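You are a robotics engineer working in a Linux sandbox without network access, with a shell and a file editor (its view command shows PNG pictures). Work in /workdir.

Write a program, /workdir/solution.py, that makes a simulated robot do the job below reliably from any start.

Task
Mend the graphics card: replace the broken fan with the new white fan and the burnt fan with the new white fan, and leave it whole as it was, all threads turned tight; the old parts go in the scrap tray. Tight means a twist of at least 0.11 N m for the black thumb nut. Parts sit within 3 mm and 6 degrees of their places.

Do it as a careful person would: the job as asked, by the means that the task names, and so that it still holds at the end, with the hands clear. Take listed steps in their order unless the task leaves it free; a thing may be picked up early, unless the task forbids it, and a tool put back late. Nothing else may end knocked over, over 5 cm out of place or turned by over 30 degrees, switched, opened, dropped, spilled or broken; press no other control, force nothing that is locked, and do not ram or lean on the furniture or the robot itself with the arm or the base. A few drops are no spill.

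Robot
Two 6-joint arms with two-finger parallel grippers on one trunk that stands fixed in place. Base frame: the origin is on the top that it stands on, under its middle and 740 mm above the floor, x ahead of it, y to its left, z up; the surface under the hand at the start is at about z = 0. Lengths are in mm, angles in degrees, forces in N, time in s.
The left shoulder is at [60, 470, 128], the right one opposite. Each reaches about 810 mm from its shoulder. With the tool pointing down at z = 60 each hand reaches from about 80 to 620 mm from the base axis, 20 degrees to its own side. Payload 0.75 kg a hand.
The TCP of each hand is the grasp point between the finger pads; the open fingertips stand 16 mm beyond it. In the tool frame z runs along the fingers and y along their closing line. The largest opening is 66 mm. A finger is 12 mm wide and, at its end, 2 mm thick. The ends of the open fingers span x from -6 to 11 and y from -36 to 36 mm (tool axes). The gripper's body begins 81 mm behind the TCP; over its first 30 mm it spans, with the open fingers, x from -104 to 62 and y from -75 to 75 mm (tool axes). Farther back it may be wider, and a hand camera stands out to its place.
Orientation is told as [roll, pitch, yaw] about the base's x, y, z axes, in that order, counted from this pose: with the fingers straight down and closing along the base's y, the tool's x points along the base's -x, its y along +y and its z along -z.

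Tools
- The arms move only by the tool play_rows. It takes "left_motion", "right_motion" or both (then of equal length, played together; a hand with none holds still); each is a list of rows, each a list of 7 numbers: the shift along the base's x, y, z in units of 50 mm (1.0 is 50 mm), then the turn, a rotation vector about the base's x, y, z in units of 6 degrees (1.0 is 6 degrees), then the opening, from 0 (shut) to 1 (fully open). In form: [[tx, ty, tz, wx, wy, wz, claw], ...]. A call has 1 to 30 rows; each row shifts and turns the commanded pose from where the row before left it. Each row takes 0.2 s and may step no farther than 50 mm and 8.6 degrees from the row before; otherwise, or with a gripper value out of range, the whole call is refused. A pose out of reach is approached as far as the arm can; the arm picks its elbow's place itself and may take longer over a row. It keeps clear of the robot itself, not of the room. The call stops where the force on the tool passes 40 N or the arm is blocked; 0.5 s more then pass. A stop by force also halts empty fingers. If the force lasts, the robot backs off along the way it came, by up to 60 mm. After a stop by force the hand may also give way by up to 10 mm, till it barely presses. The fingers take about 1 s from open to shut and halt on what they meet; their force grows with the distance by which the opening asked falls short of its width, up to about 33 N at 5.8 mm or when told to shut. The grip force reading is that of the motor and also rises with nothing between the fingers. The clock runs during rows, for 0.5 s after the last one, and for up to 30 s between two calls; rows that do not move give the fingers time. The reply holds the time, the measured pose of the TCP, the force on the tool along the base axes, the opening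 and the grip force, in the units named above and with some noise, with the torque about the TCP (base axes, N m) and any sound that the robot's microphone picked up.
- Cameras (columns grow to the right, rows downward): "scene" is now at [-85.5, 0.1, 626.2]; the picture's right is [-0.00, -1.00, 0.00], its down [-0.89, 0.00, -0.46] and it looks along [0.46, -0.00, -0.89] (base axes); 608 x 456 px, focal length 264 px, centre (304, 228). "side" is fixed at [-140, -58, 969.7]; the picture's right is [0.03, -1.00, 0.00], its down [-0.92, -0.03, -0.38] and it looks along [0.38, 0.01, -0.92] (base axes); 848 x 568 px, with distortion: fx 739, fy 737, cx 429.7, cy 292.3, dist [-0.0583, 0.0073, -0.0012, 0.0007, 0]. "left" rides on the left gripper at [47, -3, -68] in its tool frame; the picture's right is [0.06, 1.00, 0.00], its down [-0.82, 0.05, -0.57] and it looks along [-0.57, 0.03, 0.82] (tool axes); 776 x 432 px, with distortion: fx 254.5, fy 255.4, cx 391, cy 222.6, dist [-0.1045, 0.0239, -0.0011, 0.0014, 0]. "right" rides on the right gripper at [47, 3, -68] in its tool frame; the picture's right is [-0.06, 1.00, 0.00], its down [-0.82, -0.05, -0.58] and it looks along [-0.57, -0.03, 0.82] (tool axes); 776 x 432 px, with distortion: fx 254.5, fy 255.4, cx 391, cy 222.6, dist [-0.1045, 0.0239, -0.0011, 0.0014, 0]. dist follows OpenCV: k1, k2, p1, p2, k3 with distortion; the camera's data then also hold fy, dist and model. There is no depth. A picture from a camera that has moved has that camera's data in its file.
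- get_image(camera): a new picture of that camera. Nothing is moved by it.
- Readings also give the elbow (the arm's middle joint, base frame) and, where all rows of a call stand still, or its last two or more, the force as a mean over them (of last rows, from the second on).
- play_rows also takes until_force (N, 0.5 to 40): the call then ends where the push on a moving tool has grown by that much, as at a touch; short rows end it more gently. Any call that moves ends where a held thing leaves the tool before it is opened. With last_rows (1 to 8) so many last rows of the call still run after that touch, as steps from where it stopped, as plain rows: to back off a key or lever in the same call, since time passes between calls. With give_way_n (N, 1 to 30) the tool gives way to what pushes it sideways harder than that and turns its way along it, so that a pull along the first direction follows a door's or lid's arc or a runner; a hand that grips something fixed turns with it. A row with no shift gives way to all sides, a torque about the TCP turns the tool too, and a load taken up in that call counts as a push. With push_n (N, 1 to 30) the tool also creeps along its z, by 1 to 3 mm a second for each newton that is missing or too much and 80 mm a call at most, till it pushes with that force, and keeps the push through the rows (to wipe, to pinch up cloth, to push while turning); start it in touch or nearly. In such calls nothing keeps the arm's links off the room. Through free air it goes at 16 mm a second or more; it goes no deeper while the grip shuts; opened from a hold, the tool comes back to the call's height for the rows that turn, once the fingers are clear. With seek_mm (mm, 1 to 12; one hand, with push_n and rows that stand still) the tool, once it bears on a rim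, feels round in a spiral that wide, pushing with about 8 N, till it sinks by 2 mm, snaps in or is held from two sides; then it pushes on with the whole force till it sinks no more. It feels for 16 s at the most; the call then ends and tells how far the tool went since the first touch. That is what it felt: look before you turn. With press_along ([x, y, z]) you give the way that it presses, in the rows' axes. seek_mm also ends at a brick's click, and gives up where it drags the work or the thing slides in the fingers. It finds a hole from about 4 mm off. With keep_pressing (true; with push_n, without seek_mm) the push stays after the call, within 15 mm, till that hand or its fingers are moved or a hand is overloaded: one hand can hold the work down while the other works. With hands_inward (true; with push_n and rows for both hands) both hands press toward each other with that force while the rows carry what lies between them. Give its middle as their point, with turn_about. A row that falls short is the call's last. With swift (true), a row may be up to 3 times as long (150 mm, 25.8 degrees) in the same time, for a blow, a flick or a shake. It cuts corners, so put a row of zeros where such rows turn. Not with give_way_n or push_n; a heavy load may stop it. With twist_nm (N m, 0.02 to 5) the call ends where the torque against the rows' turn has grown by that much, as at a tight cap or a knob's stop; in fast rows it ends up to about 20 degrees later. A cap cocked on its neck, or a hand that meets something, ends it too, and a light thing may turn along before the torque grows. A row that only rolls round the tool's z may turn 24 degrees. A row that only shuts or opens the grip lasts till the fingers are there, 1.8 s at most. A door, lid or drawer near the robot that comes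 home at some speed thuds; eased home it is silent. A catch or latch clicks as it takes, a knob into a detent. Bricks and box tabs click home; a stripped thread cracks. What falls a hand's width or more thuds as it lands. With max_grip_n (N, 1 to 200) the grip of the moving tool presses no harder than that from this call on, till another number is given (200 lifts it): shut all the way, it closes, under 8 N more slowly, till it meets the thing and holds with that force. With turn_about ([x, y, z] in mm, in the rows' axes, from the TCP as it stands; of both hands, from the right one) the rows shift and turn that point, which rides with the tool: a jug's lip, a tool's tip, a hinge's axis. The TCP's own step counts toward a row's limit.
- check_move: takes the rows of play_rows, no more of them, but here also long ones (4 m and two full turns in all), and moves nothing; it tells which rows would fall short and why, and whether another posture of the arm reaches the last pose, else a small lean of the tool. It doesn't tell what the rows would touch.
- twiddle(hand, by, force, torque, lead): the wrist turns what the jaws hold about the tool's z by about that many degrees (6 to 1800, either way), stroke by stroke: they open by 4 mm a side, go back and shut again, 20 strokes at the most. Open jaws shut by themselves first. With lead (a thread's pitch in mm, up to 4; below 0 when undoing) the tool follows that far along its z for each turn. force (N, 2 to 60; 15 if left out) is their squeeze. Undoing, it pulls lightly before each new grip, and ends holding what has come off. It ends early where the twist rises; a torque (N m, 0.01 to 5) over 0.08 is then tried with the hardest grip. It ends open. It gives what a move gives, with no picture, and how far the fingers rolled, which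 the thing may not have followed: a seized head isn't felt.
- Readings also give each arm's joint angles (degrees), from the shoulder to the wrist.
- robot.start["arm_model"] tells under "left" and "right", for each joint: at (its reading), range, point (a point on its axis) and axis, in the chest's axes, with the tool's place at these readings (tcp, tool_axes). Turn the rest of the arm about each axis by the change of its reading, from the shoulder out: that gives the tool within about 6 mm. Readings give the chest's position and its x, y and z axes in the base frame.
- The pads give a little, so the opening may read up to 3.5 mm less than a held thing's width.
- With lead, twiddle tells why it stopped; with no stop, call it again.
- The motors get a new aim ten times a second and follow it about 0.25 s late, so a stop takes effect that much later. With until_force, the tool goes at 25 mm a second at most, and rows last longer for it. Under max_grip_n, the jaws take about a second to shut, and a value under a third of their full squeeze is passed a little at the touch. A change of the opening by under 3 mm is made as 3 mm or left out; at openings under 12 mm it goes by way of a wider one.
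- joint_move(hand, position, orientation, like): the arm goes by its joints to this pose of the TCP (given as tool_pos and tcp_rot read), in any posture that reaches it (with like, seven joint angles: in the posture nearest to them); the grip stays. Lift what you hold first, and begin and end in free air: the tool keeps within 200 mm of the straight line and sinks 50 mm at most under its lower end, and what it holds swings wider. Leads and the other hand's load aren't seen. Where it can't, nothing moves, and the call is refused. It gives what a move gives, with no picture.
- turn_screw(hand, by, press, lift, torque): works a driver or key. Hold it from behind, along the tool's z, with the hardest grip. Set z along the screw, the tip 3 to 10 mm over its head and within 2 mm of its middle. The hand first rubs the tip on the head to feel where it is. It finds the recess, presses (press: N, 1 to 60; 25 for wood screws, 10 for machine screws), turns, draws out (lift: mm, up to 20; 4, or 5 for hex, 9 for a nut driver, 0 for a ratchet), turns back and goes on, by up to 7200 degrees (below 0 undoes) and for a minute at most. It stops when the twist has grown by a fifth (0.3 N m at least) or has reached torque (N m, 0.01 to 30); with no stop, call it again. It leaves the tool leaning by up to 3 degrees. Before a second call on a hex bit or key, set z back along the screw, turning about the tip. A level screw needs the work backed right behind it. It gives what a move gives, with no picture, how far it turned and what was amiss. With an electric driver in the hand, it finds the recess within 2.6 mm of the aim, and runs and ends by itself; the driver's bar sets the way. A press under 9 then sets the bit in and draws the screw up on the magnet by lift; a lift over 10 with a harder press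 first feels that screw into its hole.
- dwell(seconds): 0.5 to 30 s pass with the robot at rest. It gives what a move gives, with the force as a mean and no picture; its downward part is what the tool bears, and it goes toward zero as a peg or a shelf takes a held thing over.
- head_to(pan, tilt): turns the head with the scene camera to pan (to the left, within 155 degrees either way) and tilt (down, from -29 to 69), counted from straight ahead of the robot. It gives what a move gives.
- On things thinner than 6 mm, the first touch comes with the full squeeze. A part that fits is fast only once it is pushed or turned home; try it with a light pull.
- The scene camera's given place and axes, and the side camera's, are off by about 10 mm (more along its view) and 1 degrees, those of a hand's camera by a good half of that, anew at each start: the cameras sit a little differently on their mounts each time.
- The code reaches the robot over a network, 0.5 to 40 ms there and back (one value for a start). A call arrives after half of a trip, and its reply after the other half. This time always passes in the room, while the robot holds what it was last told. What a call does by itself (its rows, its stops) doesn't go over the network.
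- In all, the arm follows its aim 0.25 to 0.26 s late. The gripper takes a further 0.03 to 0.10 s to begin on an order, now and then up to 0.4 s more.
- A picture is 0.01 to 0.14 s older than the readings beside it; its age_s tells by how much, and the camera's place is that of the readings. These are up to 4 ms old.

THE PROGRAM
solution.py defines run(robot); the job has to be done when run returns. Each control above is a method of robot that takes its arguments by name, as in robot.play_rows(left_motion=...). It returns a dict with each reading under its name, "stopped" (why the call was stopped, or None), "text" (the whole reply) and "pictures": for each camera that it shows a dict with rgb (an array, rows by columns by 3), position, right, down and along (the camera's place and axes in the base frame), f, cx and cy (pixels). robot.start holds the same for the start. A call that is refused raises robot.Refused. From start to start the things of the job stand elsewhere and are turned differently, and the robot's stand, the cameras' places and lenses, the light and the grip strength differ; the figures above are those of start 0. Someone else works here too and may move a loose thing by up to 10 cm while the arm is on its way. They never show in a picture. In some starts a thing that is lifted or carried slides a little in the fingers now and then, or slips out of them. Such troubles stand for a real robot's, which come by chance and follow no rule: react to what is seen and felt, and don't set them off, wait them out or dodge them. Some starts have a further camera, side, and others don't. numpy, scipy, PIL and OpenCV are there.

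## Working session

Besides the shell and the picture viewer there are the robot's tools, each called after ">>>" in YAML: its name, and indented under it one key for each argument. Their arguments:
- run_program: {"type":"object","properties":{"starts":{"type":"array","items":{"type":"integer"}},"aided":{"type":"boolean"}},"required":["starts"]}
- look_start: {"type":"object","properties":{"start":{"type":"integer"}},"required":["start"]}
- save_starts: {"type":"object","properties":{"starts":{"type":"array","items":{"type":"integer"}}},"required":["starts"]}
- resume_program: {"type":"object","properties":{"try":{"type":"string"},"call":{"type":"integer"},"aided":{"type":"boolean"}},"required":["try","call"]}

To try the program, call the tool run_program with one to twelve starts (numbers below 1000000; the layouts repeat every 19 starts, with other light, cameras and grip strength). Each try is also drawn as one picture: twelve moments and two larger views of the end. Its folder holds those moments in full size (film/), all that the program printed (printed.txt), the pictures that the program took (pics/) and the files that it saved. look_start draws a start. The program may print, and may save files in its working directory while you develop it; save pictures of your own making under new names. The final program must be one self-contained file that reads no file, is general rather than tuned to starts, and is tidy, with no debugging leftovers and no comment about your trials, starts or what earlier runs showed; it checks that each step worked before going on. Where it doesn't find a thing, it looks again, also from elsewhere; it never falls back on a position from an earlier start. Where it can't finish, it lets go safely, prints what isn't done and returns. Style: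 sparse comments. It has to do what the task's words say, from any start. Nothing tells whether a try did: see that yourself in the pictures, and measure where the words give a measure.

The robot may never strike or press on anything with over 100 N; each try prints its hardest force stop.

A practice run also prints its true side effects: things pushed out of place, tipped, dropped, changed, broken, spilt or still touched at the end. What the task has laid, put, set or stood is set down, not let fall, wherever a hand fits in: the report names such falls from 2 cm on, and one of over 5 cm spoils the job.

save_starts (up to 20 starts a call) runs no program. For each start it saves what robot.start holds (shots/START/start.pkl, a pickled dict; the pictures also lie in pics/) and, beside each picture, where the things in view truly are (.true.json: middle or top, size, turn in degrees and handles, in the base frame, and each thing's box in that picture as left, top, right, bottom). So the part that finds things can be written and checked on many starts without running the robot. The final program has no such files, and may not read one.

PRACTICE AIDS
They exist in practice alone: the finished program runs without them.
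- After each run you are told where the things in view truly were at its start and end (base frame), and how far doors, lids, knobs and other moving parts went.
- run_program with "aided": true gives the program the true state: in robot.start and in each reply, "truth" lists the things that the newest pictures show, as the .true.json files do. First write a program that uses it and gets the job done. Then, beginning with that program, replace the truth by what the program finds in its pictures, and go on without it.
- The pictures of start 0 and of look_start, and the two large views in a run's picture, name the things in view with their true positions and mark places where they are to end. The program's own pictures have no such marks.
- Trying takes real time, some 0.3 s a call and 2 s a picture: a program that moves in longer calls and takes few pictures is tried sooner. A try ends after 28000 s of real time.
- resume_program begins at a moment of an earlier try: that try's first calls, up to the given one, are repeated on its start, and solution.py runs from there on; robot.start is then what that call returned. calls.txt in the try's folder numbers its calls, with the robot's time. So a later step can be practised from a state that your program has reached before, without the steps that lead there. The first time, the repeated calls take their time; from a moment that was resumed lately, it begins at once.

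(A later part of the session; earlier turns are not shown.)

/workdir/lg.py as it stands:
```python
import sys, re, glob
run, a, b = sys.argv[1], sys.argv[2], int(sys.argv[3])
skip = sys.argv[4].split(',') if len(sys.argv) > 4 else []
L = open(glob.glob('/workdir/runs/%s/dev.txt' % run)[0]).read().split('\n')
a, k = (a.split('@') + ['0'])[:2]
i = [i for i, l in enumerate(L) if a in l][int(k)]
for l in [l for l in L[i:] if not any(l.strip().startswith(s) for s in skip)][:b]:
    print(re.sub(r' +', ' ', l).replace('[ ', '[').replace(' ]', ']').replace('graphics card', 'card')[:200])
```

>>> run_program:
  starts: [200,203,205,206,209,54,55,56,57,58,59,60]
  aided: true

```text
start 200: the program ran to its end; ended at 840 s after 685 calls; force stops 0; side effects: none; picture: runs/077_start200/film.png
truly, at the start (base frame, mm): clamped graphics card middle [170.0, 123.0, 36.0], turned -103.0 degrees; white fan middle [254.0, 428.0, 10.0], turned 154.0 degrees; white fan middle [170.0, 123.0, 54.0], turned -103.0 degrees; white fan middle [201.0, 365.0, 10.0], turned -120.0 degrees; red shroud middle [170.0, 123.0, 59.0], turned -103.0 degrees; black thumb nut middle [194.0, 219.0, 72.0], turned -103.0 degrees; black thumb nut middle [147.0, 27.0, 72.0], turned -103.0 degrees; broken fan middle [184.0, 179.0, 54.0], turned -103.0 degrees; burnt fan middle [157.0, 67.0, 54.0], turned -103.0 degrees; vga scrap top [234.0, -152.0, 4.0], turned -57.0 degrees; yellow cloth middle [293.0, -487.0, 18.0], its own corners [[178.0, -502.0, 2.0], [280.0, -482.0, 1.0], [345.0, -409.0, 6.0], [255.0, -539.0, 2.0]], 22% lying open; spares tray middle [222.0, 401.0, 6.0], turned -120.0 degrees; graphics card leaflet middle [465.0, 155.0, 133.0], turned -83.0 degrees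; scrap tray middle [234.0, -152.0, 14.0], turned -57.0 degrees
truly, at the end (base frame, mm): clamped graphics card middle [170.0, 123.0, 36.0], turned -104.0 degrees; white fan middle [184.0, 179.0, 54.0], turned 76.0 degrees; white fan middle [171.0, 123.0, 54.0], turned -104.0 degrees; white fan middle [157.0, 66.0, 54.0], turned -104.0 degrees; red shroud middle [171.0, 122.0, 59.0], turned -104.0 degrees; black thumb nut middle [194.0, 219.0, 72.0], turned -87.0 degrees; black thumb nut middle [147.0, 27.0, 72.0], turned -88.0 degrees; broken fan middle [217.0, -123.0, 10.0], turned -57.0 degrees; burnt fan middle [254.0, -182.0, 10.0], turned -57.0 degrees; vga scrap top [234.0, -151.0, 4.0], turned -57.0 degrees; yellow cloth middle [293.0, -487.0, 18.0], its own corners [[178.0, -502.0, 2.0], [280.0, -482.0, 1.0], [345.0, -409.0, 6.0], [255.0, -539.0, 2.0]], 22% lying open; spares tray middle [222.0, 401.0, 6.0], turned -120.0 degrees; graphics card leaflet middle [465.0, 155.0, 133.0], turned -83.0 degrees; scrap tray middle [234.0, -151.0, 14.0], turned -57.0 degrees; orange staff t-shirt middle [327.0, 797.0, 48.0], its own corners (two of the hem, then the upper outer ends) [[336.0, 703.0, 8.0], [308.0, 807.0, 6.0], [457.0, 717.0, 16.0], [268.0, 728.0, 5.0]], the middle of its top edge [360.0, 908.0, 8.0], 12% lying open; wash basket middle [350.0, 805.0, 35.0], turned -90.0 degrees
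The graphics card is mended.

start 203: the program ran to its end; ended at 828 s after 676 calls; force stops 0; side effects: none; picture: runs/077_start203/film.png
truly, at the start (base frame, mm): clamped graphics card middle [191.0, 23.0, 36.0], turned -81.0 degrees; white fan middle [196.0, 369.0, 10.0], turned -82.0 degrees; white fan middle [191.0, 23.0, 54.0], turned -81.0 degrees; white fan middle [208.0, 286.0, 10.0], turned -82.0 degrees; red shroud middle [191.0, 23.0, 59.0], turned -81.0 degrees; black thumb nut middle [176.0, 121.0, 72.0], turned -81.0 degrees; black thumb nut middle [206.0, -75.0, 72.0], turned -81.0 degrees; broken fan middle [182.0, 80.0, 54.0], turned -81.0 degrees; burnt fan middle [200.0, -34.0, 54.0], turned -81.0 degrees; vga scrap top [207.0, -289.0, 4.0], turned -119.0 degrees; graphics card leaflet middle [437.0, 11.0, 133.0], turned -85.0 degrees; scrap tray middle [207.0, -289.0, 14.0], turned -119.0 degrees; spares tray middle [202.0, 328.0, 6.0], turned -82.0 degrees; yellow cloth middle [293.0, -587.0, 18.0], its own corners [[178.0, -602.0, 2.0], [280.0, -582.0, 1.0], [345.0, -509.0, 6.0], [255.0, -639.0, 2.0]], 22% lying open
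truly, at the end (base frame, mm): clamped graphics card middle [191.0, 22.0, 36.0], turned -82.0 degrees; white fan middle [182.0, 79.0, 54.0], turned -82.0 degrees; white fan middle [191.0, 22.0, 54.0], turned -82.0 degrees; white fan middle [200.0, -35.0, 54.0], turned -82.0 degrees; red shroud middle [191.0, 21.0, 59.0], turned -82.0 degrees; black thumb nut middle [176.0, 120.0, 72.0], turned -24.0 degrees; black thumb nut middle [205.0, -76.0, 72.0], turned 6.0 degrees; broken fan middle [228.0, -256.0, 10.0], turned -119.0 degrees; burnt fan middle [189.0, -324.0, 10.0], turned -119.0 degrees; vga scrap top [207.0, -289.0, 4.0], turned -119.0 degrees; yellow cloth middle [293.0, -587.0, 18.0], its own corners [[178.0, -602.0, 2.0], [280.0, -582.0, 1.0], [345.0, -509.0, 6.0], [255.0, -639.0, 2.0]], 22% lying open; spares tray middle [204.0, 327.0, 6.0], turned -83.0 degrees; scrap tray middle [207.0, -289.0, 14.0], turned -119.0 degrees; orange staff t-shirt middle [327.0, 697.0, 48.0], its own corners (two of the hem, then the upper outer ends) [[336.0, 603.0, 8.0], [308.0, 707.0, 6.0], [457.0, 617.0, 16.0], [268.0, 628.0, 5.0]], the middle of its top edge [360.0, 808.0, 8.0], 12% lying open; wash basket middle [350.0, 705.0, 35.0], turned -90.0 degrees
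The graphics card is mended.

start 205: the program ran to its end; ended at 842 s after 668 calls; force stops 0; side effects: none; picture: runs/077_start205/film.png
truly, at the start (base frame, mm): clamped graphics card middle [224.0, 25.0, 36.0], turned -73.0 degrees; white fan middle [184.0, 337.0, 10.0], turned -85.0 degrees; white fan middle [224.0, 25.0, 54.0], turned -73.0 degrees; white fan middle [191.0, 253.0, 10.0], turned -85.0 degrees; red shroud middle [224.0, 25.0, 59.0], turned -73.0 degrees; black thumb nut middle [195.0, 119.0, 72.0], turned -73.0 degrees; black thumb nut middle [253.0, -70.0, 72.0], turned -73.0 degrees; broken fan middle [207.0, 80.0, 54.0], turned -73.0 degrees; burnt fan middle [241.0, -31.0, 54.0], turned -73.0 degrees; vga scrap top [196.0, -262.0, 4.0], turned -104.0 degrees; graphics card leaflet middle [469.0, 9.0, 133.0], turned -84.0 degrees; scrap tray middle [196.0, -262.0, 14.0], turned -104.0 degrees; spares tray middle [188.0, 295.0, 6.0], turned -85.0 degrees
truly, at the end (base frame, mm): clamped graphics card middle [224.0, 24.0, 36.0], turned -73.0 degrees; white fan middle [207.0, 80.0, 54.0], turned -74.0 degrees; white fan middle [224.0, 24.0, 54.0], turned -73.0 degrees; white fan middle [241.0, -31.0, 54.0], turned -74.0 degrees; red shroud middle [223.0, 24.0, 59.0], turned -73.0 degrees; black thumb nut middle [195.0, 119.0, 72.0], turned -10.0 degrees; black thumb nut middle [252.0, -70.0, 72.0], turned 45.0 degrees; broken fan middle [208.0, -228.0, 10.0], turned -104.0 degrees; burnt fan middle [187.0, -299.0, 10.0], turned -104.0 degrees; vga scrap top [196.0, -262.0, 4.0], turned -104.0 degrees; yellow cloth middle [293.0, -587.0, 18.0], its own corners [[178.0, -602.0, 2.0], [280.0, -582.0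, 1.0], [345.0, -509.0, 6.0], [255.0, -639.0, 2.0]], 22% lying open; spares tray middle [188.0, 295.0, 6.0], turned -85.0 degrees; scrap tray middle [196.0, -262.0, 14.0], turned -104.0 degrees; orange staff t-shirt middle [327.0, 697.0, 48.0], its own corners (two of the hem, then the upper outer ends) [[336.0, 603.0, 8.0], [308.0, 707.0, 6.0], [457.0, 617.0, 16.0], [268.0, 628.0, 5.0]], the middle of its top edge [360.0, 808.0, 8.0], 12% lying open; wash basket middle [350.0, 705.0, 35.0], turned -90.0 degrees
The graphics card is mended.

start 206: the program ran to its end; ended at 1180 s after 969 calls; force stops 0; side effects: none; picture: runs/077_start206/film.png
truly, at the start (base frame, mm): clamped graphics card middle [241.0, -88.0, 36.0], turned -88.0 degrees; white fan middle [252.0, 239.0, 10.0], turned -107.0 degrees; white fan middle [241.0, -88.0, 54.0], turned -88.0 degrees; white fan middle [227.0, 159.0, 10.0], turned -107.0 degrees; red shroud middle [241.0, -88.0, 59.0], turned -88.0 degrees; black thumb nut middle [238.0, 11.0, 72.0], turned -88.0 degrees; black thumb nut middle [244.0, -187.0, 72.0], turned -88.0 degrees; broken fan middle [239.0, -30.0, 54.0], turned -88.0 degrees; burnt fan middle [243.0, -146.0, 54.0], turned -88.0 degrees; vga scrap top [223.0, -379.0, 4.0], turned -67.0 degrees; orange staff t-shirt middle [327.0, 597.0, 48.0], its own corners (two of the hem, then the upper outer ends) [[336.0, 503.0, 8.0], [308.0, 607.0, 6.0], [457.0, 517.0, 16.0], [268.0, 528.0, 5.0]], the middle of its top edge [360.0, 708.0, 8.0], 12% lying open; wash basket middle [350.0, 605.0, 35.0], turned -90.0 degrees; scrap tray middle [223.0, -379.0, 14.0], turned -67.0 degrees; spares tray middle [239.0, 199.0, 6.0], turned -107.0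 degrees; graphics card leaflet middle [478.0, -69.0, 133.0], turned -89.0 degrees
truly, at the end (base frame, mm): clamped graphics card middle [241.0, -88.0, 36.0], turned -88.0 degrees; white fan middle [239.0, -31.0, 54.0], turned -88.0 degrees; white fan middle [241.0, -88.0, 54.0], turned -88.0 degrees; white fan middle [242.0, -146.0, 54.0], turned -89.0 degrees; red shroud middle [241.0, -88.0, 59.0], turned -88.0 degrees; black thumb nut middle [238.0, 11.0, 72.0], turned -66.0 degrees; black thumb nut middle [244.0, -187.0, 72.0], turned 25.0 degrees; broken fan middle [207.0, -340.0, 10.0], turned -67.0 degrees; burnt fan middle [236.0, -413.0, 10.0], turned 113.0 degrees; vga scrap top [223.0, -379.0, 4.0], turned -67.0 degrees; orange staff t-shirt middle [327.0, 597.0, 48.0], its own corners (two of the hem, then the upper outer ends) [[336.0, 503.0, 8.0], [308.0, 607.0, 6.0], [457.0, 517.0, 16.0], [268.0, 528.0, 5.0]], the middle of its top edge [360.0, 708.0, 8.0], 12% lying open; scrap tray middle [223.0, -379.0, 14.0], turned -67.0 degrees; wash basket middle [350.0, 605.0, 35.0], turned -90.0 degrees; yellow cloth middle [293.0, -687.0, 18.0], its own corners [[178.0, -702.0, 2.0], [280.0, -682.0, 1.0], [345.0, -609.0, 6.0], [255.0, -739.0, 2.0]], 22% lying open; spares tray middle [239.0, 199.0, 6.0], turned -107.0 degrees; graphics card leaflet middle [478.0, -69.0, 133.0], turned -89.0 degrees
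fit_fan: the new fan does not go into its place
fit_fan: the new fan does not go into its place
fit_fan: the new fan does not go into its place
fit_fan: the new fan does not go into its place
fit_fan: the new fan does not go into its place
fit_fan: the new fan does not go into its place
fit_fan: the new fan does not go into its place
fit_fan: the new fan does not go into its place
The graphics card is mended.

start 209: the program ran to its end; ended at 827 s after 659 calls; force stops 0; side effects: none; picture: runs/077_start209/film.png
truly, at the start (base frame, mm): clamped graphics card middle [241.0, -37.0, 36.0], turned -85.0 degrees; white fan middle [219.0, 310.0, 10.0], turned -85.0 degrees; white fan middle [241.0, -37.0, 54.0], turned -85.0 degrees; white fan middle [239.0, 243.0, 10.0], turned -173.0 degrees; red shroud middle [241.0, -37.0, 59.0], turned -85.0 degrees; black thumb nut middle [232.0, 62.0, 72.0], turned -85.0 degrees; black thumb nut middle [250.0, -135.0, 72.0], turned -85.0 degrees; broken fan middle [236.0, 21.0, 54.0], turned -85.0 degrees; burnt fan middle [246.0, -95.0, 54.0], turned -85.0 degrees; vga scrap top [248.0, -337.0, 4.0], turned -79.0 degrees; graphics card leaflet middle [475.0, -76.0, 133.0], turned -89.0 degrees; scrap tray middle [248.0, -337.0, 14.0], turned -79.0 degrees; spares tray middle [223.0, 268.0, 6.0], turned -85.0 degrees
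truly, at the end (base frame, mm): clamped graphics card middle [241.0, -37.0, 36.0], turned -85.0 degrees; white fan middle [236.0, 21.0, 54.0], turned -85.0 degrees; white fan middle [241.0, -37.0, 54.0], turned -85.0 degrees; white fan middle [247.0, -95.0, 54.0], turned -85.0 degrees; red shroud middle [240.0, -36.0, 59.0], turned -85.0 degrees; black thumb nut middle [232.0, 62.0, 72.0], turned -29.0 degrees; black thumb nut middle [250.0, -135.0, 72.0], turned 24.0 degrees; broken fan middle [242.0, -299.0, 10.0], turned -79.0 degrees; burnt fan middle [256.0, -376.0, 10.0], turned -80.0 degrees; vga scrap top [249.0, -337.0, 4.0], turned -79.0 degrees; orange staff t-shirt middle [327.0, 597.0, 48.0], its own corners (two of the hem, then the upper outer ends) [[336.0, 503.0, 8.0], [308.0, 607.0, 6.0], [457.0, 517.0, 16.0], [268.0, 528.0, 5.0]], the middle of its top edge [360.0, 708.0, 8.0], 12% lying open; scrap tray middle [249.0, -337.0, 14.0], turned -79.0 degrees; wash basket middle [350.0, 605.0, 35.0], turned -90.0 degrees; spares tray middle [223.0, 268.0, 6.0], turned -84.0 degrees; yellow cloth middle [293.0, -687.0, 18.0], its own corners [[178.0, -702.0, 2.0], [280.0, -682.0, 1.0], [345.0, -609.0, 6.0], [255.0, -739.0, 2.0]], 22% lying open; graphics card leaflet middle [475.0, -76.0, 133.0], turned -89.0 degrees
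fit_fan: the new fan is not to be seen
The graphics card is mended.

start 54: the program ran to its end; ended at 832 s after 664 calls; force stops 0; side effects: none; picture: runs/077_start54/film.png
truly, at the start (base frame, mm): clamped graphics card middle [241.0, -88.0, 36.0], turned -88.0 degrees; white fan middle [252.0, 239.0, 10.0], turned -107.0 degrees; white fan middle [241.0, -88.0, 54.0], turned -88.0 degrees; white fan middle [227.0, 159.0, 10.0], turned -107.0 degrees; red shroud middle [241.0, -88.0, 59.0], turned -88.0 degrees; black thumb nut middle [238.0, 11.0, 72.0], turned -88.0 degrees; black thumb nut middle [244.0, -187.0, 72.0], turned -88.0 degrees; broken fan middle [239.0, -30.0, 54.0], turned -88.0 degrees; burnt fan middle [243.0, -146.0, 54.0], turned -88.0 degrees; vga scrap top [223.0, -379.0, 4.0], turned -67.0 degrees; orange staff t-shirt middle [327.0, 597.0, 48.0], its own corners (two of the hem, then the upper outer ends) [[336.0, 503.0, 8.0], [308.0, 607.0, 6.0], [457.0, 517.0, 16.0], [268.0, 528.0, 5.0]], the middle of its top edge [360.0, 708.0, 8.0], 12% lying open; wash basket middle [350.0, 605.0, 35.0], turned -90.0 degrees; scrap tray middle [223.0, -379.0, 14.0], turned -67.0 degrees; yellow cloth middle [293.0, -687.0, 18.0], its own corners [[178.0, -702.0, 2.0], [280.0, -682.0, 1.0], [345.0, -609.0, 6.0], [255.0, -739.0, 2.0]], 22% lying open; graphics card leaflet middle [478.0, -69.0, 133.0], turned -89.0 degrees; spares tray middle [239.0, 199.0, 6.0], turned -107.0 degrees
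truly, at the end (base frame, mm): clamped graphics card middle [241.0, -88.0, 36.0], turned -88.0 degrees; white fan middle [240.0, -31.0, 54.0], turned -88.0 degrees; white fan middle [241.0, -88.0, 54.0], turned -88.0 degrees; white fan middle [243.0, -146.0, 54.0], turned -88.0 degrees; red shroud middle [241.0, -88.0, 59.0], turned -88.0 degrees; black thumb nut middle [238.0, 11.0, 72.0], turned -39.0 degrees; black thumb nut middle [244.0, -187.0, 72.0], turned 15.0 degrees; broken fan middle [210.0, -339.0, 10.0], turned -67.0 degrees; burnt fan middle [237.0, -414.0, 10.0], turned 113.0 degrees; vga scrap top [223.0, -379.0, 4.0], turned -67.0 degrees; orange staff t-shirt middle [327.0, 597.0, 48.0], its own corners (two of the hem, then the upper outer ends) [[336.0, 503.0, 8.0], [308.0, 607.0, 6.0], [457.0, 517.0, 16.0], [268.0, 528.0, 5.0]], the middle of its top edge [360.0, 708.0, 8.0], 12% lying open; scrap tray middle [223.0, -379.0, 14.0], turned -67.0 degrees; wash basket middle [350.0, 605.0, 35.0], turned -90.0 degrees; yellow cloth middle [293.0, -687.0, 18.0], its own corners [[178.0, -702.0, 2.0], [280.0, -682.0, 1.0], [345.0, -609.0, 6.0], [255.0, -739.0, 2.0]], 22% lying open; spares tray middle [239.0, 199.0, 6.0], turned -107.0 degrees; graphics card leaflet middle [478.0, -69.0, 133.0], turned -89.0 degrees
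The graphics card is mended.

start 55: the program ran to its end; ended at 771 s after 616 calls; force stops 0; side effects: none; picture: runs/077_start55/film.png
truly, at the start (base frame, mm): clamped graphics card middle [217.0, 50.0, 36.0], turned -82.0 degrees; white fan middle [221.0, 365.0, 10.0], turned -115.0 degrees; white fan middle [217.0, 50.0, 54.0], turned -82.0 degrees; white fan middle [185.0, 289.0, 10.0], turned -115.0 degrees; red shroud middle [217.0, 50.0, 59.0], turned -82.0 degrees; black thumb nut middle [204.0, 148.0, 72.0], turned -82.0 degrees; black thumb nut middle [230.0, -48.0, 72.0], turned -82.0 degrees; broken fan middle [209.0, 107.0, 54.0], turned -82.0 degrees; burnt fan middle [225.0, -8.0, 54.0], turned -82.0 degrees; vga scrap top [203.0, -251.0, 4.0], turned -105.0 degrees; graphics card leaflet middle [430.0, 58.0, 133.0], turned -91.0 degrees; scrap tray middle [203.0, -251.0, 14.0], turned -105.0 degrees; spares tray middle [203.0, 327.0, 6.0], turned -115.0 degrees
truly, at the end (base frame, mm): clamped graphics card middle [217.0, 50.0, 36.0], turned -82.0 degrees; white fan middle [209.0, 107.0, 54.0], turned -82.0 degrees; white fan middle [217.0, 50.0, 54.0], turned -82.0 degrees; white fan middle [224.0, -8.0, 54.0], turned -82.0 degrees; red shroud middle [217.0, 49.0, 59.0], turned -83.0 degrees; black thumb nut middle [204.0, 148.0, 72.0], turned -23.0 degrees; black thumb nut middle [230.0, -49.0, 72.0], turned 25.0 degrees; broken fan middle [215.0, -213.0, 10.0], turned -105.0 degrees; burnt fan middle [191.0, -291.0, 10.0], turned -105.0 degrees; vga scrap top [203.0, -251.0, 4.0], turned -105.0 degrees; yellow cloth middle [293.0, -587.0, 18.0], its own corners [[178.0, -602.0, 2.0], [280.0, -582.0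, 1.0], [345.0, -509.0, 6.0], [255.0, -639.0, 2.0]], 22% lying open; spares tray middle [203.0, 327.0, 6.0], turned -115.0 degrees; scrap tray middle [203.0, -251.0, 14.0], turned -105.0 degrees; orange staff t-shirt middle [327.0, 697.0, 48.0], its own corners (two of the hem, then the upper outer ends) [[336.0, 603.0, 8.0], [308.0, 707.0, 6.0], [457.0, 617.0, 16.0], [268.0, 628.0, 5.0]], the middle of its top edge [360.0, 808.0, 8.0], 12% lying open; wash basket middle [350.0, 705.0, 35.0], turned -90.0 degrees; graphics card leaflet middle [430.0, 58.0, 133.0], turned -91.0 degrees
The graphics card is mended.

start 56: the program ran to its end; ended at 889 s after 696 calls; force stops 0; side effects: none; picture: runs/077_start56/film.png
truly, at the start (base frame, mm): clamped graphics card middle [269.0, -95.0, 36.0], turned -92.0 degrees; white fan middle [187.0, 279.0, 10.0], turned -92.0 degrees; white fan middle [269.0, -95.0, 54.0], turned -92.0 degrees; white fan middle [184.0, 195.0, 10.0], turned -92.0 degrees; red shroud middle [269.0, -95.0, 59.0], turned -92.0 degrees; black thumb nut middle [273.0, 4.0, 72.0], turned -92.0 degrees; black thumb nut middle [265.0, -194.0, 72.0], turned -92.0 degrees; broken fan middle [272.0, -37.0, 54.0], turned -92.0 degrees; burnt fan middle [267.0, -153.0, 54.0], turned -92.0 degrees; vga scrap top [235.0, -373.0, 4.0], turned -66.0 degrees; orange staff t-shirt middle [327.0, 597.0, 48.0], its own corners (two of the hem, then the upper outer ends) [[336.0, 503.0, 8.0], [308.0, 607.0, 6.0], [457.0, 517.0, 16.0], [268.0, 528.0, 5.0]], the middle of its top edge [360.0, 708.0, 8.0], 12% lying open; wash basket middle [350.0, 605.0, 35.0], turned -90.0 degrees; scrap tray middle [235.0, -373.0, 14.0], turned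 -66.0 degrees; yellow cloth middle [293.0, -687.0, 18.0], its own corners [[178.0, -702.0, 2.0], [280.0, -682.0, 1.0], [345.0, -609.0, 6.0], [255.0, -739.0, 2.0]], 22% lying open; graphics card leaflet middle [488.0, -105.0, 133.0], turned -82.0 degrees; spares tray middle [186.0, 237.0, 6.0], turned -92.0 degrees
truly, at the end (base frame, mm): clamped graphics card middle [269.0, -95.0, 36.0], turned -92.0 degrees; white fan middle [271.0, -37.0, 54.0], turned -93.0 degrees; white fan middle [269.0, -95.0, 54.0], turned -92.0 degrees; white fan middle [267.0, -153.0, 54.0], turned -92.0 degrees; red shroud middle [268.0, -94.0, 59.0], turned -92.0 degrees; black thumb nut middle [273.0, 4.0, 72.0], turned -67.0 degrees; black thumb nut middle [265.0, -194.0, 72.0], turned 13.0 degrees; broken fan middle [223.0, -340.0, 10.0], turned -66.0 degrees; burnt fan middle [249.0, -404.0, 10.0], turned 115.0 degrees; vga scrap top [235.0, -373.0, 4.0], turned -66.0 degrees; scrap tray middle [235.0, -373.0, 14.0], turned -66.0 degrees; orange staff t-shirt middle [327.0, 597.0, 48.0], its own corners (two of the hem, then the upper outer ends) [[336.0, 503.0, 8.0], [308.0, 607.0, 6.0], [457.0, 517.0, 16.0], [268.0, 528.0, 5.0]], the middle of its top edge [360.0, 708.0, 8.0], 12% lying open; wash basket middle [350.0, 605.0, 35.0], turned -90.0 degrees; yellow cloth middle [293.0, -687.0, 18.0], its own corners [[178.0, -702.0, 2.0], [280.0, -682.0, 1.0], [345.0, -609.0, 6.0], [255.0, -739.0, 2.0]], 22% lying open; spares tray middle [181.0, 237.0, 6.0], turned -94.0 degrees; graphics card leaflet middle [488.0, -105.0, 133.0], turned -82.0 degrees
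put_on_shroud: the shroud slipped out of the fingers
put_on_nut: the graphics card is not to be seen
The graphics card is mended.

start 57: the program ran to its end; ended at 810 s after 664 calls; force stops 0; side effects: none; picture: runs/077_start57/film.png
truly, at the start (base frame, mm): clamped graphics card middle [241.0, -37.0, 36.0], turned -85.0 degrees; white fan middle [219.0, 310.0, 10.0], turned -85.0 degrees; white fan middle [241.0, -37.0, 54.0], turned -85.0 degrees; white fan middle [239.0, 243.0, 10.0], turned -173.0 degrees; red shroud middle [241.0, -37.0, 59.0], turned -85.0 degrees; black thumb nut middle [232.0, 62.0, 72.0], turned -85.0 degrees; black thumb nut middle [250.0, -135.0, 72.0], turned -85.0 degrees; broken fan middle [236.0, 21.0, 54.0], turned -85.0 degrees; burnt fan middle [246.0, -95.0, 54.0], turned -85.0 degrees; vga scrap top [248.0, -337.0, 4.0], turned -79.0 degrees; graphics card leaflet middle [475.0, -76.0, 133.0], turned -89.0 degrees; scrap tray middle [248.0, -337.0, 14.0], turned -79.0 degrees; spares tray middle [223.0, 268.0, 6.0], turned -85.0 degrees; yellow cloth middle [293.0, -687.0, 18.0], its own corners [[178.0, -702.0, 2.0], [280.0, -682.0, 1.0], [345.0, -609.0, 6.0], [255.0, -739.0, 2.0]], 22% lying open; hard drive middle [855.0, -391.0, 273.0], turned -90.0 degrees; hard drive middle [855.0, -391.0, 299.0], turned -91.0 degrees
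truly, at the end (base frame, mm): clamped graphics card middle [241.0, -37.0, 36.0], turned -85.0 degrees; white fan middle [236.0, 21.0, 54.0], turned -85.0 degrees; white fan middle [241.0, -37.0, 54.0], turned -85.0 degrees; white fan middle [246.0, -95.0, 54.0], turned -85.0 degrees; red shroud middle [241.0, -36.0, 59.0], turned -85.0 degrees; black thumb nut middle [232.0, 62.0, 72.0], turned -38.0 degrees; black thumb nut middle [250.0, -135.0, 72.0], turned 16.0 degrees; broken fan middle [242.0, -298.0, 10.0], turned -80.0 degrees; burnt fan middle [257.0, -375.0, 10.0], turned -80.0 degrees; vga scrap top [249.0, -337.0, 4.0], turned -79.0 degrees; orange staff t-shirt middle [327.0, 597.0, 48.0], its own corners (two of the hem, then the upper outer ends) [[336.0, 503.0, 8.0], [308.0, 607.0, 6.0], [457.0, 517.0, 16.0], [268.0, 528.0, 5.0]], the middle of its top edge [360.0, 708.0, 8.0], 12% lying open; scrap tray middle [249.0, -337.0, 14.0], turned -79.0 degrees; wash basket middle [350.0, 605.0, 35.0], turned -90.0 degrees; spares tray middle [223.0, 268.0, 6.0], turned -85.0 degrees; yellow cloth middle [293.0, -687.0, 18.0], its own corners [[178.0, -702.0, 2.0], [280.0, -682.0, 1.0], [345.0, -609.0, 6.0], [255.0, -739.0, 2.0]], 22% lying open; graphics card leaflet middle [475.0, -76.0, 133.0], turned -89.0 degrees
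take_off_shroud: the fingers meet something beside the shroud
The graphics card is mended.

start 58: the program ran to its end; ended at 825 s after 671 calls; force stops 0; side effects: none; picture: runs/077_start58/film.png
truly, at the start (base frame, mm): clamped graphics card middle [255.0, 57.0, 36.0], turned -89.0 degrees; white fan middle [224.0, 405.0, 10.0], turned -110.0 degrees; white fan middle [255.0, 57.0, 54.0], turned -89.0 degrees; white fan middle [195.0, 326.0, 10.0], turned -110.0 degrees; red shroud middle [255.0, 57.0, 59.0], turned -89.0 degrees; black thumb nut middle [254.0, 156.0, 72.0], turned -89.0 degrees; black thumb nut middle [256.0, -42.0, 72.0], turned -89.0 degrees; broken fan middle [255.0, 115.0, 54.0], turned -89.0 degrees; burnt fan middle [256.0, -1.0, 54.0], turned -89.0 degrees; vga scrap top [244.0, -255.0, 4.0], turned -79.0 degrees; scrap tray middle [244.0, -255.0, 14.0], turned -79.0 degrees; graphics card leaflet middle [488.0, 120.0, 133.0], turned -76.0 degrees; spares tray middle [209.0, 365.0, 6.0], turned -110.0 degrees
truly, at the end (base frame, mm): clamped graphics card middle [255.0, 56.0, 36.0], turned -90.0 degrees; white fan middle [255.0, 114.0, 54.0], turned -90.0 degrees; white fan middle [255.0, 56.0, 54.0], turned -90.0 degrees; white fan middle [255.0, -2.0, 54.0], turned -90.0 degrees; red shroud middle [255.0, 56.0, 59.0], turned -90.0 degrees; black thumb nut middle [254.0, 155.0, 72.0], turned -48.0 degrees; black thumb nut middle [255.0, -43.0, 72.0], turned 11.0 degrees; broken fan middle [237.0, -215.0, 10.0], turned -79.0 degrees; burnt fan middle [249.0, -291.0, 10.0], turned -79.0 degrees; vga scrap top [244.0, -255.0, 4.0], turned -79.0 degrees; yellow cloth middle [293.0, -587.0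, 18.0], its own corners [[178.0, -602.0, 2.0], [280.0, -582.0, 1.0], [345.0, -509.0, 6.0], [255.0, -639.0, 2.0]], 22% lying open; spares tray middle [209.0, 365.0, 6.0], turned -110.0 degrees; scrap tray middle [244.0, -255.0, 14.0], turned -79.0 degrees; orange staff t-shirt middle [327.0, 697.0, 48.0], its own corners (two of the hem, then the upper outer ends) [[336.0, 603.0, 8.0], [308.0, 707.0, 6.0], [457.0, 617.0, 16.0], [268.0, 628.0, 5.0]], the middle of its top edge [360.0, 808.0, 8.0], 12% lying open; wash basket middle [350.0, 705.0, 35.0], turned -90.0 degrees; graphics card leaflet middle [488.0, 120.0, 133.0], turned -76.0 degrees
The graphics card is mended.

start 59: the program ran to its end; ended at 786 s after 643 calls; force stops 0; side effects: none; picture: runs/077_start59/film.png
truly, at the start (base frame, mm): clamped graphics card middle [220.0, 34.0, 36.0], turned -108.0 degrees; white fan middle [249.0, 402.0, 10.0], turned -119.0 degrees; white fan middle [220.0, 34.0, 54.0], turned -108.0 degrees; white fan middle [209.0, 328.0, 10.0], turned -119.0 degrees; red shroud middle [220.0, 34.0, 59.0], turned -108.0 degrees; black thumb nut middle [250.0, 128.0, 72.0], turned -108.0 degrees; black thumb nut middle [189.0, -61.0, 72.0], turned -108.0 degrees; broken fan middle [237.0, 89.0, 54.0], turned -108.0 degrees; burnt fan middle [202.0, -22.0, 54.0], turned -108.0 degrees; vga scrap top [249.0, -243.0, 4.0], turned -74.0 degrees; graphics card leaflet middle [476.0, 109.0, 133.0], turned -82.0 degrees; scrap tray middle [249.0, -243.0, 14.0], turned -74.0 degrees; spares tray middle [229.0, 365.0, 6.0], turned -119.0 degrees
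truly, at the end (base frame, mm): clamped graphics card middle [220.0, 33.0, 36.0], turned -108.0 degrees; white fan middle [238.0, 88.0, 54.0], turned -108.0 degrees; white fan middle [220.0, 33.0, 54.0], turned -108.0 degrees; white fan middle [202.0, -22.0, 54.0], turned -108.0 degrees; red shroud middle [220.0, 32.0, 59.0], turned -108.0 degrees; black thumb nut middle [250.0, 128.0, 72.0], turned -83.0 degrees; black thumb nut middle [189.0, -61.0, 72.0], turned -32.0 degrees; broken fan middle [239.0, -206.0, 10.0], turned -73.0 degrees; burnt fan middle [262.0, -279.0, 10.0], turned -73.0 degrees; vga scrap top [249.0, -243.0, 4.0], turned -73.0 degrees; spares tray middle [229.0, 365.0, 6.0], turned -119.0 degrees; yellow cloth middle [293.0, -587.0, 18.0], its own corners [[178.0, -602.0, 2.0], [280.0, -582.0, 1.0], [345.0, -509.0, 6.0], [255.0, -639.0, 2.0]], 22% lying open; scrap tray middle [249.0, -243.0, 14.0], turned -73.0 degrees; orange staff t-shirt middle [327.0, 697.0, 48.0], its own corners (two of the hem, then the upper outer ends) [[336.0, 603.0, 8.0], [308.0, 707.0, 6.0], [457.0, 617.0, 16.0], [268.0, 628.0, 5.0]], the middle of its top edge [360.0, 808.0, 8.0], 12% lying open; wash basket middle [350.0, 705.0, 35.0], turned -90.0 degrees; graphics card leaflet middle [476.0, 109.0, 133.0], turned -82.0 degrees
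The graphics card is mended.

start 60: the program ran to its end; ended at 807 s after 646 calls; force stops 0; side effects: none; picture: runs/077_start60/film.png
truly, at the start (base frame, mm): clamped graphics card middle [221.0, 21.0, 36.0], turned -110.0 degrees; white fan middle [224.0, 326.0, 10.0], turned -98.0 degrees; white fan middle [221.0, 21.0, 54.0], turned -110.0 degrees; white fan middle [211.0, 243.0, 10.0], turned -98.0 degrees; red shroud middle [221.0, 21.0, 59.0], turned -110.0 degrees; black thumb nut middle [255.0, 115.0, 72.0], turned -110.0 degrees; black thumb nut middle [188.0, -72.0, 72.0], turned -110.0 degrees; broken fan middle [241.0, 76.0, 54.0], turned -110.0 degrees; burnt fan middle [202.0, -33.0, 54.0], turned -110.0 degrees; vga scrap top [251.0, -284.0, 4.0], turned -80.0 degrees; graphics card leaflet middle [461.0, 130.0, 133.0], turned -86.0 degrees; scrap tray middle [251.0, -284.0, 14.0], turned -80.0 degrees; spares tray middle [218.0, 285.0, 6.0], turned -98.0 degrees; yellow cloth middle [293.0, -587.0, 18.0], its own corners [[178.0, -602.0, 2.0], [280.0, -582.0, 1.0], [345.0, -509.0, 6.0], [255.0, -639.0, 2.0]], 22% lying open
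truly, at the end (base frame, mm): clamped graphics card middle [221.0, 21.0, 36.0], turned -110.0 degrees; white fan middle [241.0, 76.0, 54.0], turned -110.0 degrees; white fan middle [221.0, 21.0, 54.0], turned -110.0 degrees; white fan middle [202.0, -34.0, 54.0], turned -110.0 degrees; red shroud middle [221.0, 21.0, 59.0], turned -110.0 degrees; black thumb nut middle [254.0, 115.0, 72.0], turned -94.0 degrees; black thumb nut middle [188.0, -72.0, 72.0], turned -35.0 degrees; broken fan middle [248.0, -246.0, 10.0], turned -80.0 degrees; burnt fan middle [260.0, -323.0, 10.0], turned -79.0 degrees; vga scrap top [251.0, -284.0, 4.0], turned -80.0 degrees; yellow cloth middle [293.0, -587.0, 18.0], its own corners [[178.0, -602.0, 2.0], [280.0, -582.0, 1.0], [345.0, -509.0, 6.0], [255.0, -639.0, 2.0]], 22% lying open; scrap tray middle [251.0, -284.0, 14.0], turned -80.0 degrees; spares tray middle [218.0, 285.0, 6.0], turned -98.0 degrees; orange staff t-shirt middle [327.0, 697.0, 48.0], its own corners (two of the hem, then the upper outer ends) [[336.0, 603.0, 8.0], [308.0, 707.0, 6.0], [457.0, 617.0, 16.0], [268.0, 628.0, 5.0]], the middle of its top edge [360.0, 808.0, 8.0], 12% lying open; wash basket middle [350.0, 705.0, 35.0], turned -90.0 degrees; graphics card leaflet middle [461.0, 130.0, 133.0], turned -86.0 degrees
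The graphics card is mended.
```

```bash
cd /workdir && python3 lg.py 077_start206 'STEP fit_fan' 130 call | cut -c1-170
```

```text
STEP fit_fan broken t 325.8
 candidates new fan [(0.87, [232.0, 222.0]), (0.83, [207.0, 145.0]), (0.76, [245.0, -105.0]), (0.75, [188.0, -345.0]), (0.45, [638.0, 163.0])]
 plan 1 left yaw 90 pitch 0 [0. 3.]
 look #39 left card [(0.95, [-2.0, 10.0, 0.0, 1.0])] [(92, 1.0, 0.1)] off [0.2 0.4 -0.6 -1.3 -0.6 1.2] T [246. -87.3 0. -88. 0.]
 look #40 left card [(0.61, [-5.0, 0.0, 0.0, 0.0])] [(95, 0.99, 0.2)] off [0.3 0.2 -0.6 -1.3 -0.8 1.3] T [245.4 -86.8 -0. -88.1 0.]
 look #41 left new fan [(0.71, [-29.0, 6.0, 0.0, 30.0])] [(40, 1.0, 0.5)] off [0.2 0.3 -0.4 -1.2 -0.8 1.3] T [255.8 240.2 4.8 -106.8 0.1]
 look #42 left new fan [(0.99, [0.0, 1.0, 0.0, 0.0]), (0.62, [-0.0, -40.0, 0.0, 0.0])] [(40, 1.0, 0.3), (20, 0.83, 0.5)] off [0.2 0.3 -0.3 -1.3 -0.8 1.3] T [256. 240.8 4.
 plan 6 left yaw 0 pitch 0 [3. 0.]
 look #43 left new fan [(0.97, [0.0, -1.0, 0.0, 0.0])] [(40, 1.0, 0.3)] off [0.2 0.3 -0.3 -1.3 -0.7 1.3] T [255.6 241.1 4.7 -106.9 0.1]
 settle 1 [-0.16 0.85 0.44 -0.07 0.28 0.39]
 settle 0 [-0.05 -0.31 0.1 -0.34 0.17 0.25]
 inspect new fan [0] 36 0.9 [-0.07 -0.02 0.19 -0.22 -0.44 0.1]
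 settle 5 [0.25 -0.41 0.09 0.35 0.49 -0.02]
 over [-0.58 -0.78 8.59 -2.35 1.99 -0.03]
 over [-3.2 -1.53 7.49 -2.53 2.61 -0.2]
 over [-2.9 -1.55 7.49 -2.53 2.61 -0.2]
 over [-1.31 -1.4 7.18 -2.54 2.31 -0.31]
 over [-1.21 -1.31 7.18 -2.54 2.31 -0.31]
 over [-1.05 -1.35 7.17 -2.63 2.41 -0.3]
 over [-0.95 -1.35 7.17 -2.63 2.41 -0.3]
 over [-0.85 -1.04 7.27 -2.62 2.43 -0.59]
 over [-0.91 -1.04 7.38 -2.62 2.63 -0.58]
 over [-0.82 -0.96 7.17 -2.71 2.64 -0.78]
 over [-1.51 -1.59 6.96 -2.9 2.85 -0.86]
 over [-1.6 -1.67 6.87 -2.81 2.84 -0.67]
 over [-1.85 -1.95 6.87 -2.8 2.95 -0.86]
 over [-2.5 -2.54 6.96 -2.89 3.06 -1.05]
 over [-2.4 -2.41 6.87 -2.78 3.06 -1.16]
 over [-2.53 -2.71 6.87 -2.78 3.15 -1.05]
 over [-2.77 -2.92 6.88 -2.78 3.55 -0.93]
 inspect new fan [0] 37 0.92 [0.05 0.01 -0.22 -0.04 -1.27 -0.01]
PRINT fit_fan: the new fan does not go into its place
STEP fit_fan broken t 381.4
 inspect new fan [0] 37 0.92 [-0. -0.02 -0.01 -0. -0.09 0.01]
 settle 3 [-0.02 -0.13 0.19 0.28 0.21 -0.12]
 over [-0.86 -1.02 8.68 -2.08 1.92 -0.13]
 over [-1.02 -1.01 6.98 -2.07 2.13 -0.22]
 over [-0.89 -0.92 6.88 -2.07 2.03 -0.23]
 over [-0.68 -0.62 6.68 -2.07 2.03 -0.23]
 over [-0.62 -0.63 6.58 -2.07 2.13 -0.22]
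 over [-0.61 -0.53 6.58 -2.07 2.13 -0.22]
 over [-0.71 -0.36 6.68 -2.16 2.43 -0.19]
 over [-0.75 -0.29 6.57 -2.26 2.53 -0.18]
 over [-0.74 -0.16 6.58 -2.16 2.53 -0.19]
 over [-0.84 -0.04 6.48 -2.15 2.54 -0.39]
 over [-1.01 0.57 5.81 -1.85 2.54 -0.61]
 over [-1.03 0.6 5.02 -1.75 2.63 -0.62]
 over [-1.26 0.99 5.01 -1.83 2.75 -0.8]
 over [-1.36 1.05 4.92 -1.72 2.76 -1.11]
 over [-1.45 1.24 4.82 -1.73 2.75 -0.91]
 over [-1.55 1.15 4.82 -1.73 2.75 -1.01]
 over [-1.67 1.27 4.83 -1.63 2.84 -0.81]
 over [-1.65 1.08 4.73 -1.63 2.74 -0.92]
 over [-1.68 1.08 4.73 -1.63 2.84 -0.92]
 inspect new fan [0] 36 0.9 [-0.05 0.01 -0.12 -0.18 2.37 0.02]
 over [-1.93 1.12 4.98 -1.44 5.21 -0.99]
PRINT fit_fan: the new fan does not go into its place
 spot new fan left 46 [144. 256.] -70
 inspect new fan [0] 35 0.88 [0.03 -0.02 -0.02 -0.09 0.02 -0.02]
 put new fan [-0.77 -3.64 1.91 -1.1 -0.44 -0.8]
STEP fit_fan broken t 420.5
 plan 0 left yaw 0 pitch 0 [3. 0.]
 look #49 left card [(0.79, [4.0, 0.0, 0.0, 0.0])] [(96, 1.0, 0.1)] off [0.3 0.4 -0.5 -1.3 -0.7 1.3] T [245.1 -87.9 -0. -88.1 0.]
 look #50 left card [(0.96, [0.0, 1.0, 0.0, 0.0])] [(91, 0.99, 0.2)] off [0.3 0.4 -0.5 -1.4 -0.6 1.3] T [245.1 -87.2 -0. -88.2 0.]
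 look #51 left new fan [(0.96, [-2.0, 0.0, 0.0, 0.0]), (0.49, [39.0, 0.0, 0.0, 0.0])] [(40, 1.0, 0.4), (22, 0.55, 0.7)] off [0.3 0.4 -0.4 -1.4 -0.7 1.3] T [142.1 255. 0.5
 plan 0 left yaw 0 pitch 0 [3. 0.]
 look #52 left new fan [(1.0, [0.0, 1.0, 0.0, 0.0])] [(40, 1.0, 0.3)] off [0.3 0.4 -0.4 -1.3 -0.7 1.3] T [142.7 254.7 0.2 -70.2 0.1]
 settle 1 [0.34 0.52 -0.75 -0.06 -0.06 0.21]
 settle 6 [-0.1 -0.11 1.06 -0.73 0.31 0.07]
 inspect new fan [0] 36 0.9 [0.03 0. -0.43 -0.28 -0.15 0.01]
 settle 6 [-0.17 0.29 0.07 0.25 0.52 0.07]
 over [-1.29 -1.19 8.56 -2.38 1.89 0.06]
 over [0.7 -0.8 8.16 -2.19 1.38 0.04]
 over [-0.91 -1.44 4.66 -2.47 2.2 -0.13]
 over [-0.55 -0.52 3.56 -2.38 2.1 -0.14]
 over [-0.18 -0.33 1.76 -2.37 2.2 -0.14]
 over [0.5 -0.03 1.76 -2.28 1.99 -0.15]
 over [0.46 -0.03 1.76 -2.28 2.09 -0.14]
 over [0.53 -0.03 1.86 -2.27 2.19 -0.14]
 over [0.53 0.07 1.76 -2.27 2.19 -0.14]
 inspect new fan [0] 35 0.88 [-0.05 -0.02 0.01 -0.09 -0.29 -0.01]
 over [0.62 0.07 1.73 -2.19 1.9 -0.12]
 look #55 left card [(0.97, [0.0, 1.0, 0.0, 0.0])] [(114, 0.98, 0.1)] off [0.3 0.4 -0.5 -1.2 -0.5 1.2] T [245.5 -86.9 -0. -88. 0.]
 NOT SEEN look #56 left new fan OVERTrue [(0.79, [-2.0, 1.0, 12.0, 6.0]), (0.75, [0.0, 0.0, 0.0, -18.0])] [(60, 0.56, 0.2), (37, 0.34, 0.6)]
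 look #56 left new fan [(0.96, [1.0, -1.0, 0.0, 0.0])] [(40, 1.0, 0.4)] off [0.3 0.4 -0.5 -1.2 -0.5 1.2] T [243. -29.4 47.9 -88.2 0.4]
 fan miss True [0.45 -0.52 -0.07 -0.31 -0.19 -0.18]
STEP scrap_fan burnt t 464.8
 plan 18 right yaw 180 pitch 0 [-3. 0.]
 look #57 right scrap tray [(0.87, [-12.0, 2.0, -0.0, 0.0])] [(130, 1.0, 0.3)] off [0.4 -0.1 -0. 1.8 1. 3.1] T [215.9 -375. -0.6 -66.9 0.]
 look #58 right card [(0.92, [1.0, -10.0, 0.0, -1.0])] [(103, 0.92, 0.1)] off [-0.1 -0.7 0.6 2.1 0.4 3.2] T [233.8 -88.9 -0. -89.1 0.]
 plan 18 right yaw 180 pitch 0 [-3. 0.]
 look #59 right card [(0.93, [1.0, 2.0, 0.0, 0.0])] [(143, 0.94, 0.1)] off [0.1 -0.8 0.6 2.1 0.4 3.1] T [234.3 -88.9 -0. -88.9 0.]
 settle 1 [0.3 -0.3 -0.91 -0.06 0.07 -0.01]
 settle 3 [-0.35 0.44 -0.13 0.4 0.25 0.16]
 inspect burnt fan [0] 33 0.82 [-0.02 -0.05 -0.06 -0.03 -0.05 0.05]
 inspect burnt fan [0] 33 0.82 [-0.02 0.01 0.05 0.01 -0.13 -0.01]
 FORCE 503.7 [-4.8, -1.0, 22.1]
 put burnt fan [0.35 -0.24 1.09 0.33 -0.29 -0.16]
 look #62 right scrap tray [(0.76, [-12.0, 2.0, 0.0, 0.0])] [(130, 1.0, 0.3)] off [0.6 -0.1 -0. 1.9 1. 3.1] T [215.9 -374. -0.5 -66.6 0.]
 in tray 39.3 -0.2
STEP fit_fan burnt t 513.6
 candidates new fan [(0.84, [207.0, 145.0]), (0.77, [245.0, -105.0]), (0.74, [188.0, -342.0]), (0.71, [245.0, -45.0]), (0.52, [522.0, 598.0])]
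 plan 24 right yaw 180 pitch 21 [3. -0.]
 look #64 right card [(0.92, [0.0, -1.0, 0.0, 0.0])] [(89, 0.93, 0.2)] off [-0.1 -0.8 0.6 2.3 0.5 3.2] T [232.8 -89.3 -0. -89. 0.]
 look #65 right card [(0.96, [0.0, 1.0, 0.0, 0.0])] [(85, 0.92, 0.2)] off [0. -0.8 0.7 2.2 0.5 3.2] T [233.3 -89.3 -0. -89. 0.]
 look #66 right new fan [(0.78, [-15.0, -2.0, 0.0, 27.0]), (0.58, [3.0, -39.0, 0.0, 27.0])] [(40, 1.0, 0.5), (20, 0.8, 0.6)] off [0. -1. 0.6 2.2 0.5 3.2] T [217.9 159.2 3
 FELL SHORT [-0.14 -1.25 0.54 0.14 -1.05 -0.46]
 NOT SEEN look #67 right new fan [] []
 candidates new fan [(0.17, [269.0, 239.0]), (0.16, [222.0, 255.0]), (0.03, [310.0, 212.0]), (0.02, [165.0, 258.0]), (0.01, [206.0, 299.0])]
 candidates new fan [(0.82, [207.0, 145.0]), (0.3, [361.0, 115.0]), (0.23, [163.0, 129.0]), (0.19, [183.0, 187.0]), (0.18, [225.0, 53.0])]
 look #70 right new fan [(0.91, [-10.0, -14.0, 0.0, -18.0]), (0.6, [29.0, -27.0, 0.0, -18.0])] [(40, 1.0, 0.5), (20, 0.67, 0.7)] off [0. -1. 0.6 2.1 0.4 3.1] T [217.9 159
 plan 23 right yaw 180 pitch 21 [3. -0.]
 look #71 right new fan [(0.84, [-1.0, 1.0, 0.0, 0.0])] [(35, 0.88, 0.4)] off [0. -1. 0.6 2.1 0.4 3.1] T [219.7 159.8 4.1 -107.5 0.2]
 settle 3 [-0.18 0.14 -1.14 -0.57 0.27 0.2]
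 settle 4 [-0.37 0.44 1.16 -0.43 0.42 -0.05]
 inspect new fan [0] 33 0.82 [0.08 -0.04 -0.27 0.07 0.08 0.12]
 settle 5 [-0.15 0.29 -0.07 0.19 -0.47 0.09]
 over [0.64 -1.05 8.38 -1.17 -1.34 0.08]
 over [1.18 -1.13 8.26 -1.06 -1.43 0.15]
 over [1.25 -0.97 7.26 -0.97 -1.33 0.11]
 over [2.02 -2.12 5.69 -1.33 -1.65 0.24]
 over [-0.16 -0.4 5.58 -0.98 -1.24 -0.]
 over [-0.16 -0.5 5.48 -0.98 -1.24 -0.01]
 over [-0.17 -0.43 5.39 -1.07 -1.24 -0.07]
 over [-0.62 0.08 5.52 -1.07 -1.14 0.13]
 over [-0.8 -0.05 5.28 -1.46 -1.06 -0.03]
 over [-0.85 0.08 5.27 -1.36 -1.15 0.13]
 over [-0.73 -0.02 5.11 -1.65 -1.06 0.04]
 over [-0.51 0.13 5.12 -1.73 -1.16 0.07]
 over [-0.42 0.1 4.94 -1.83 -1.17 0.11]
```

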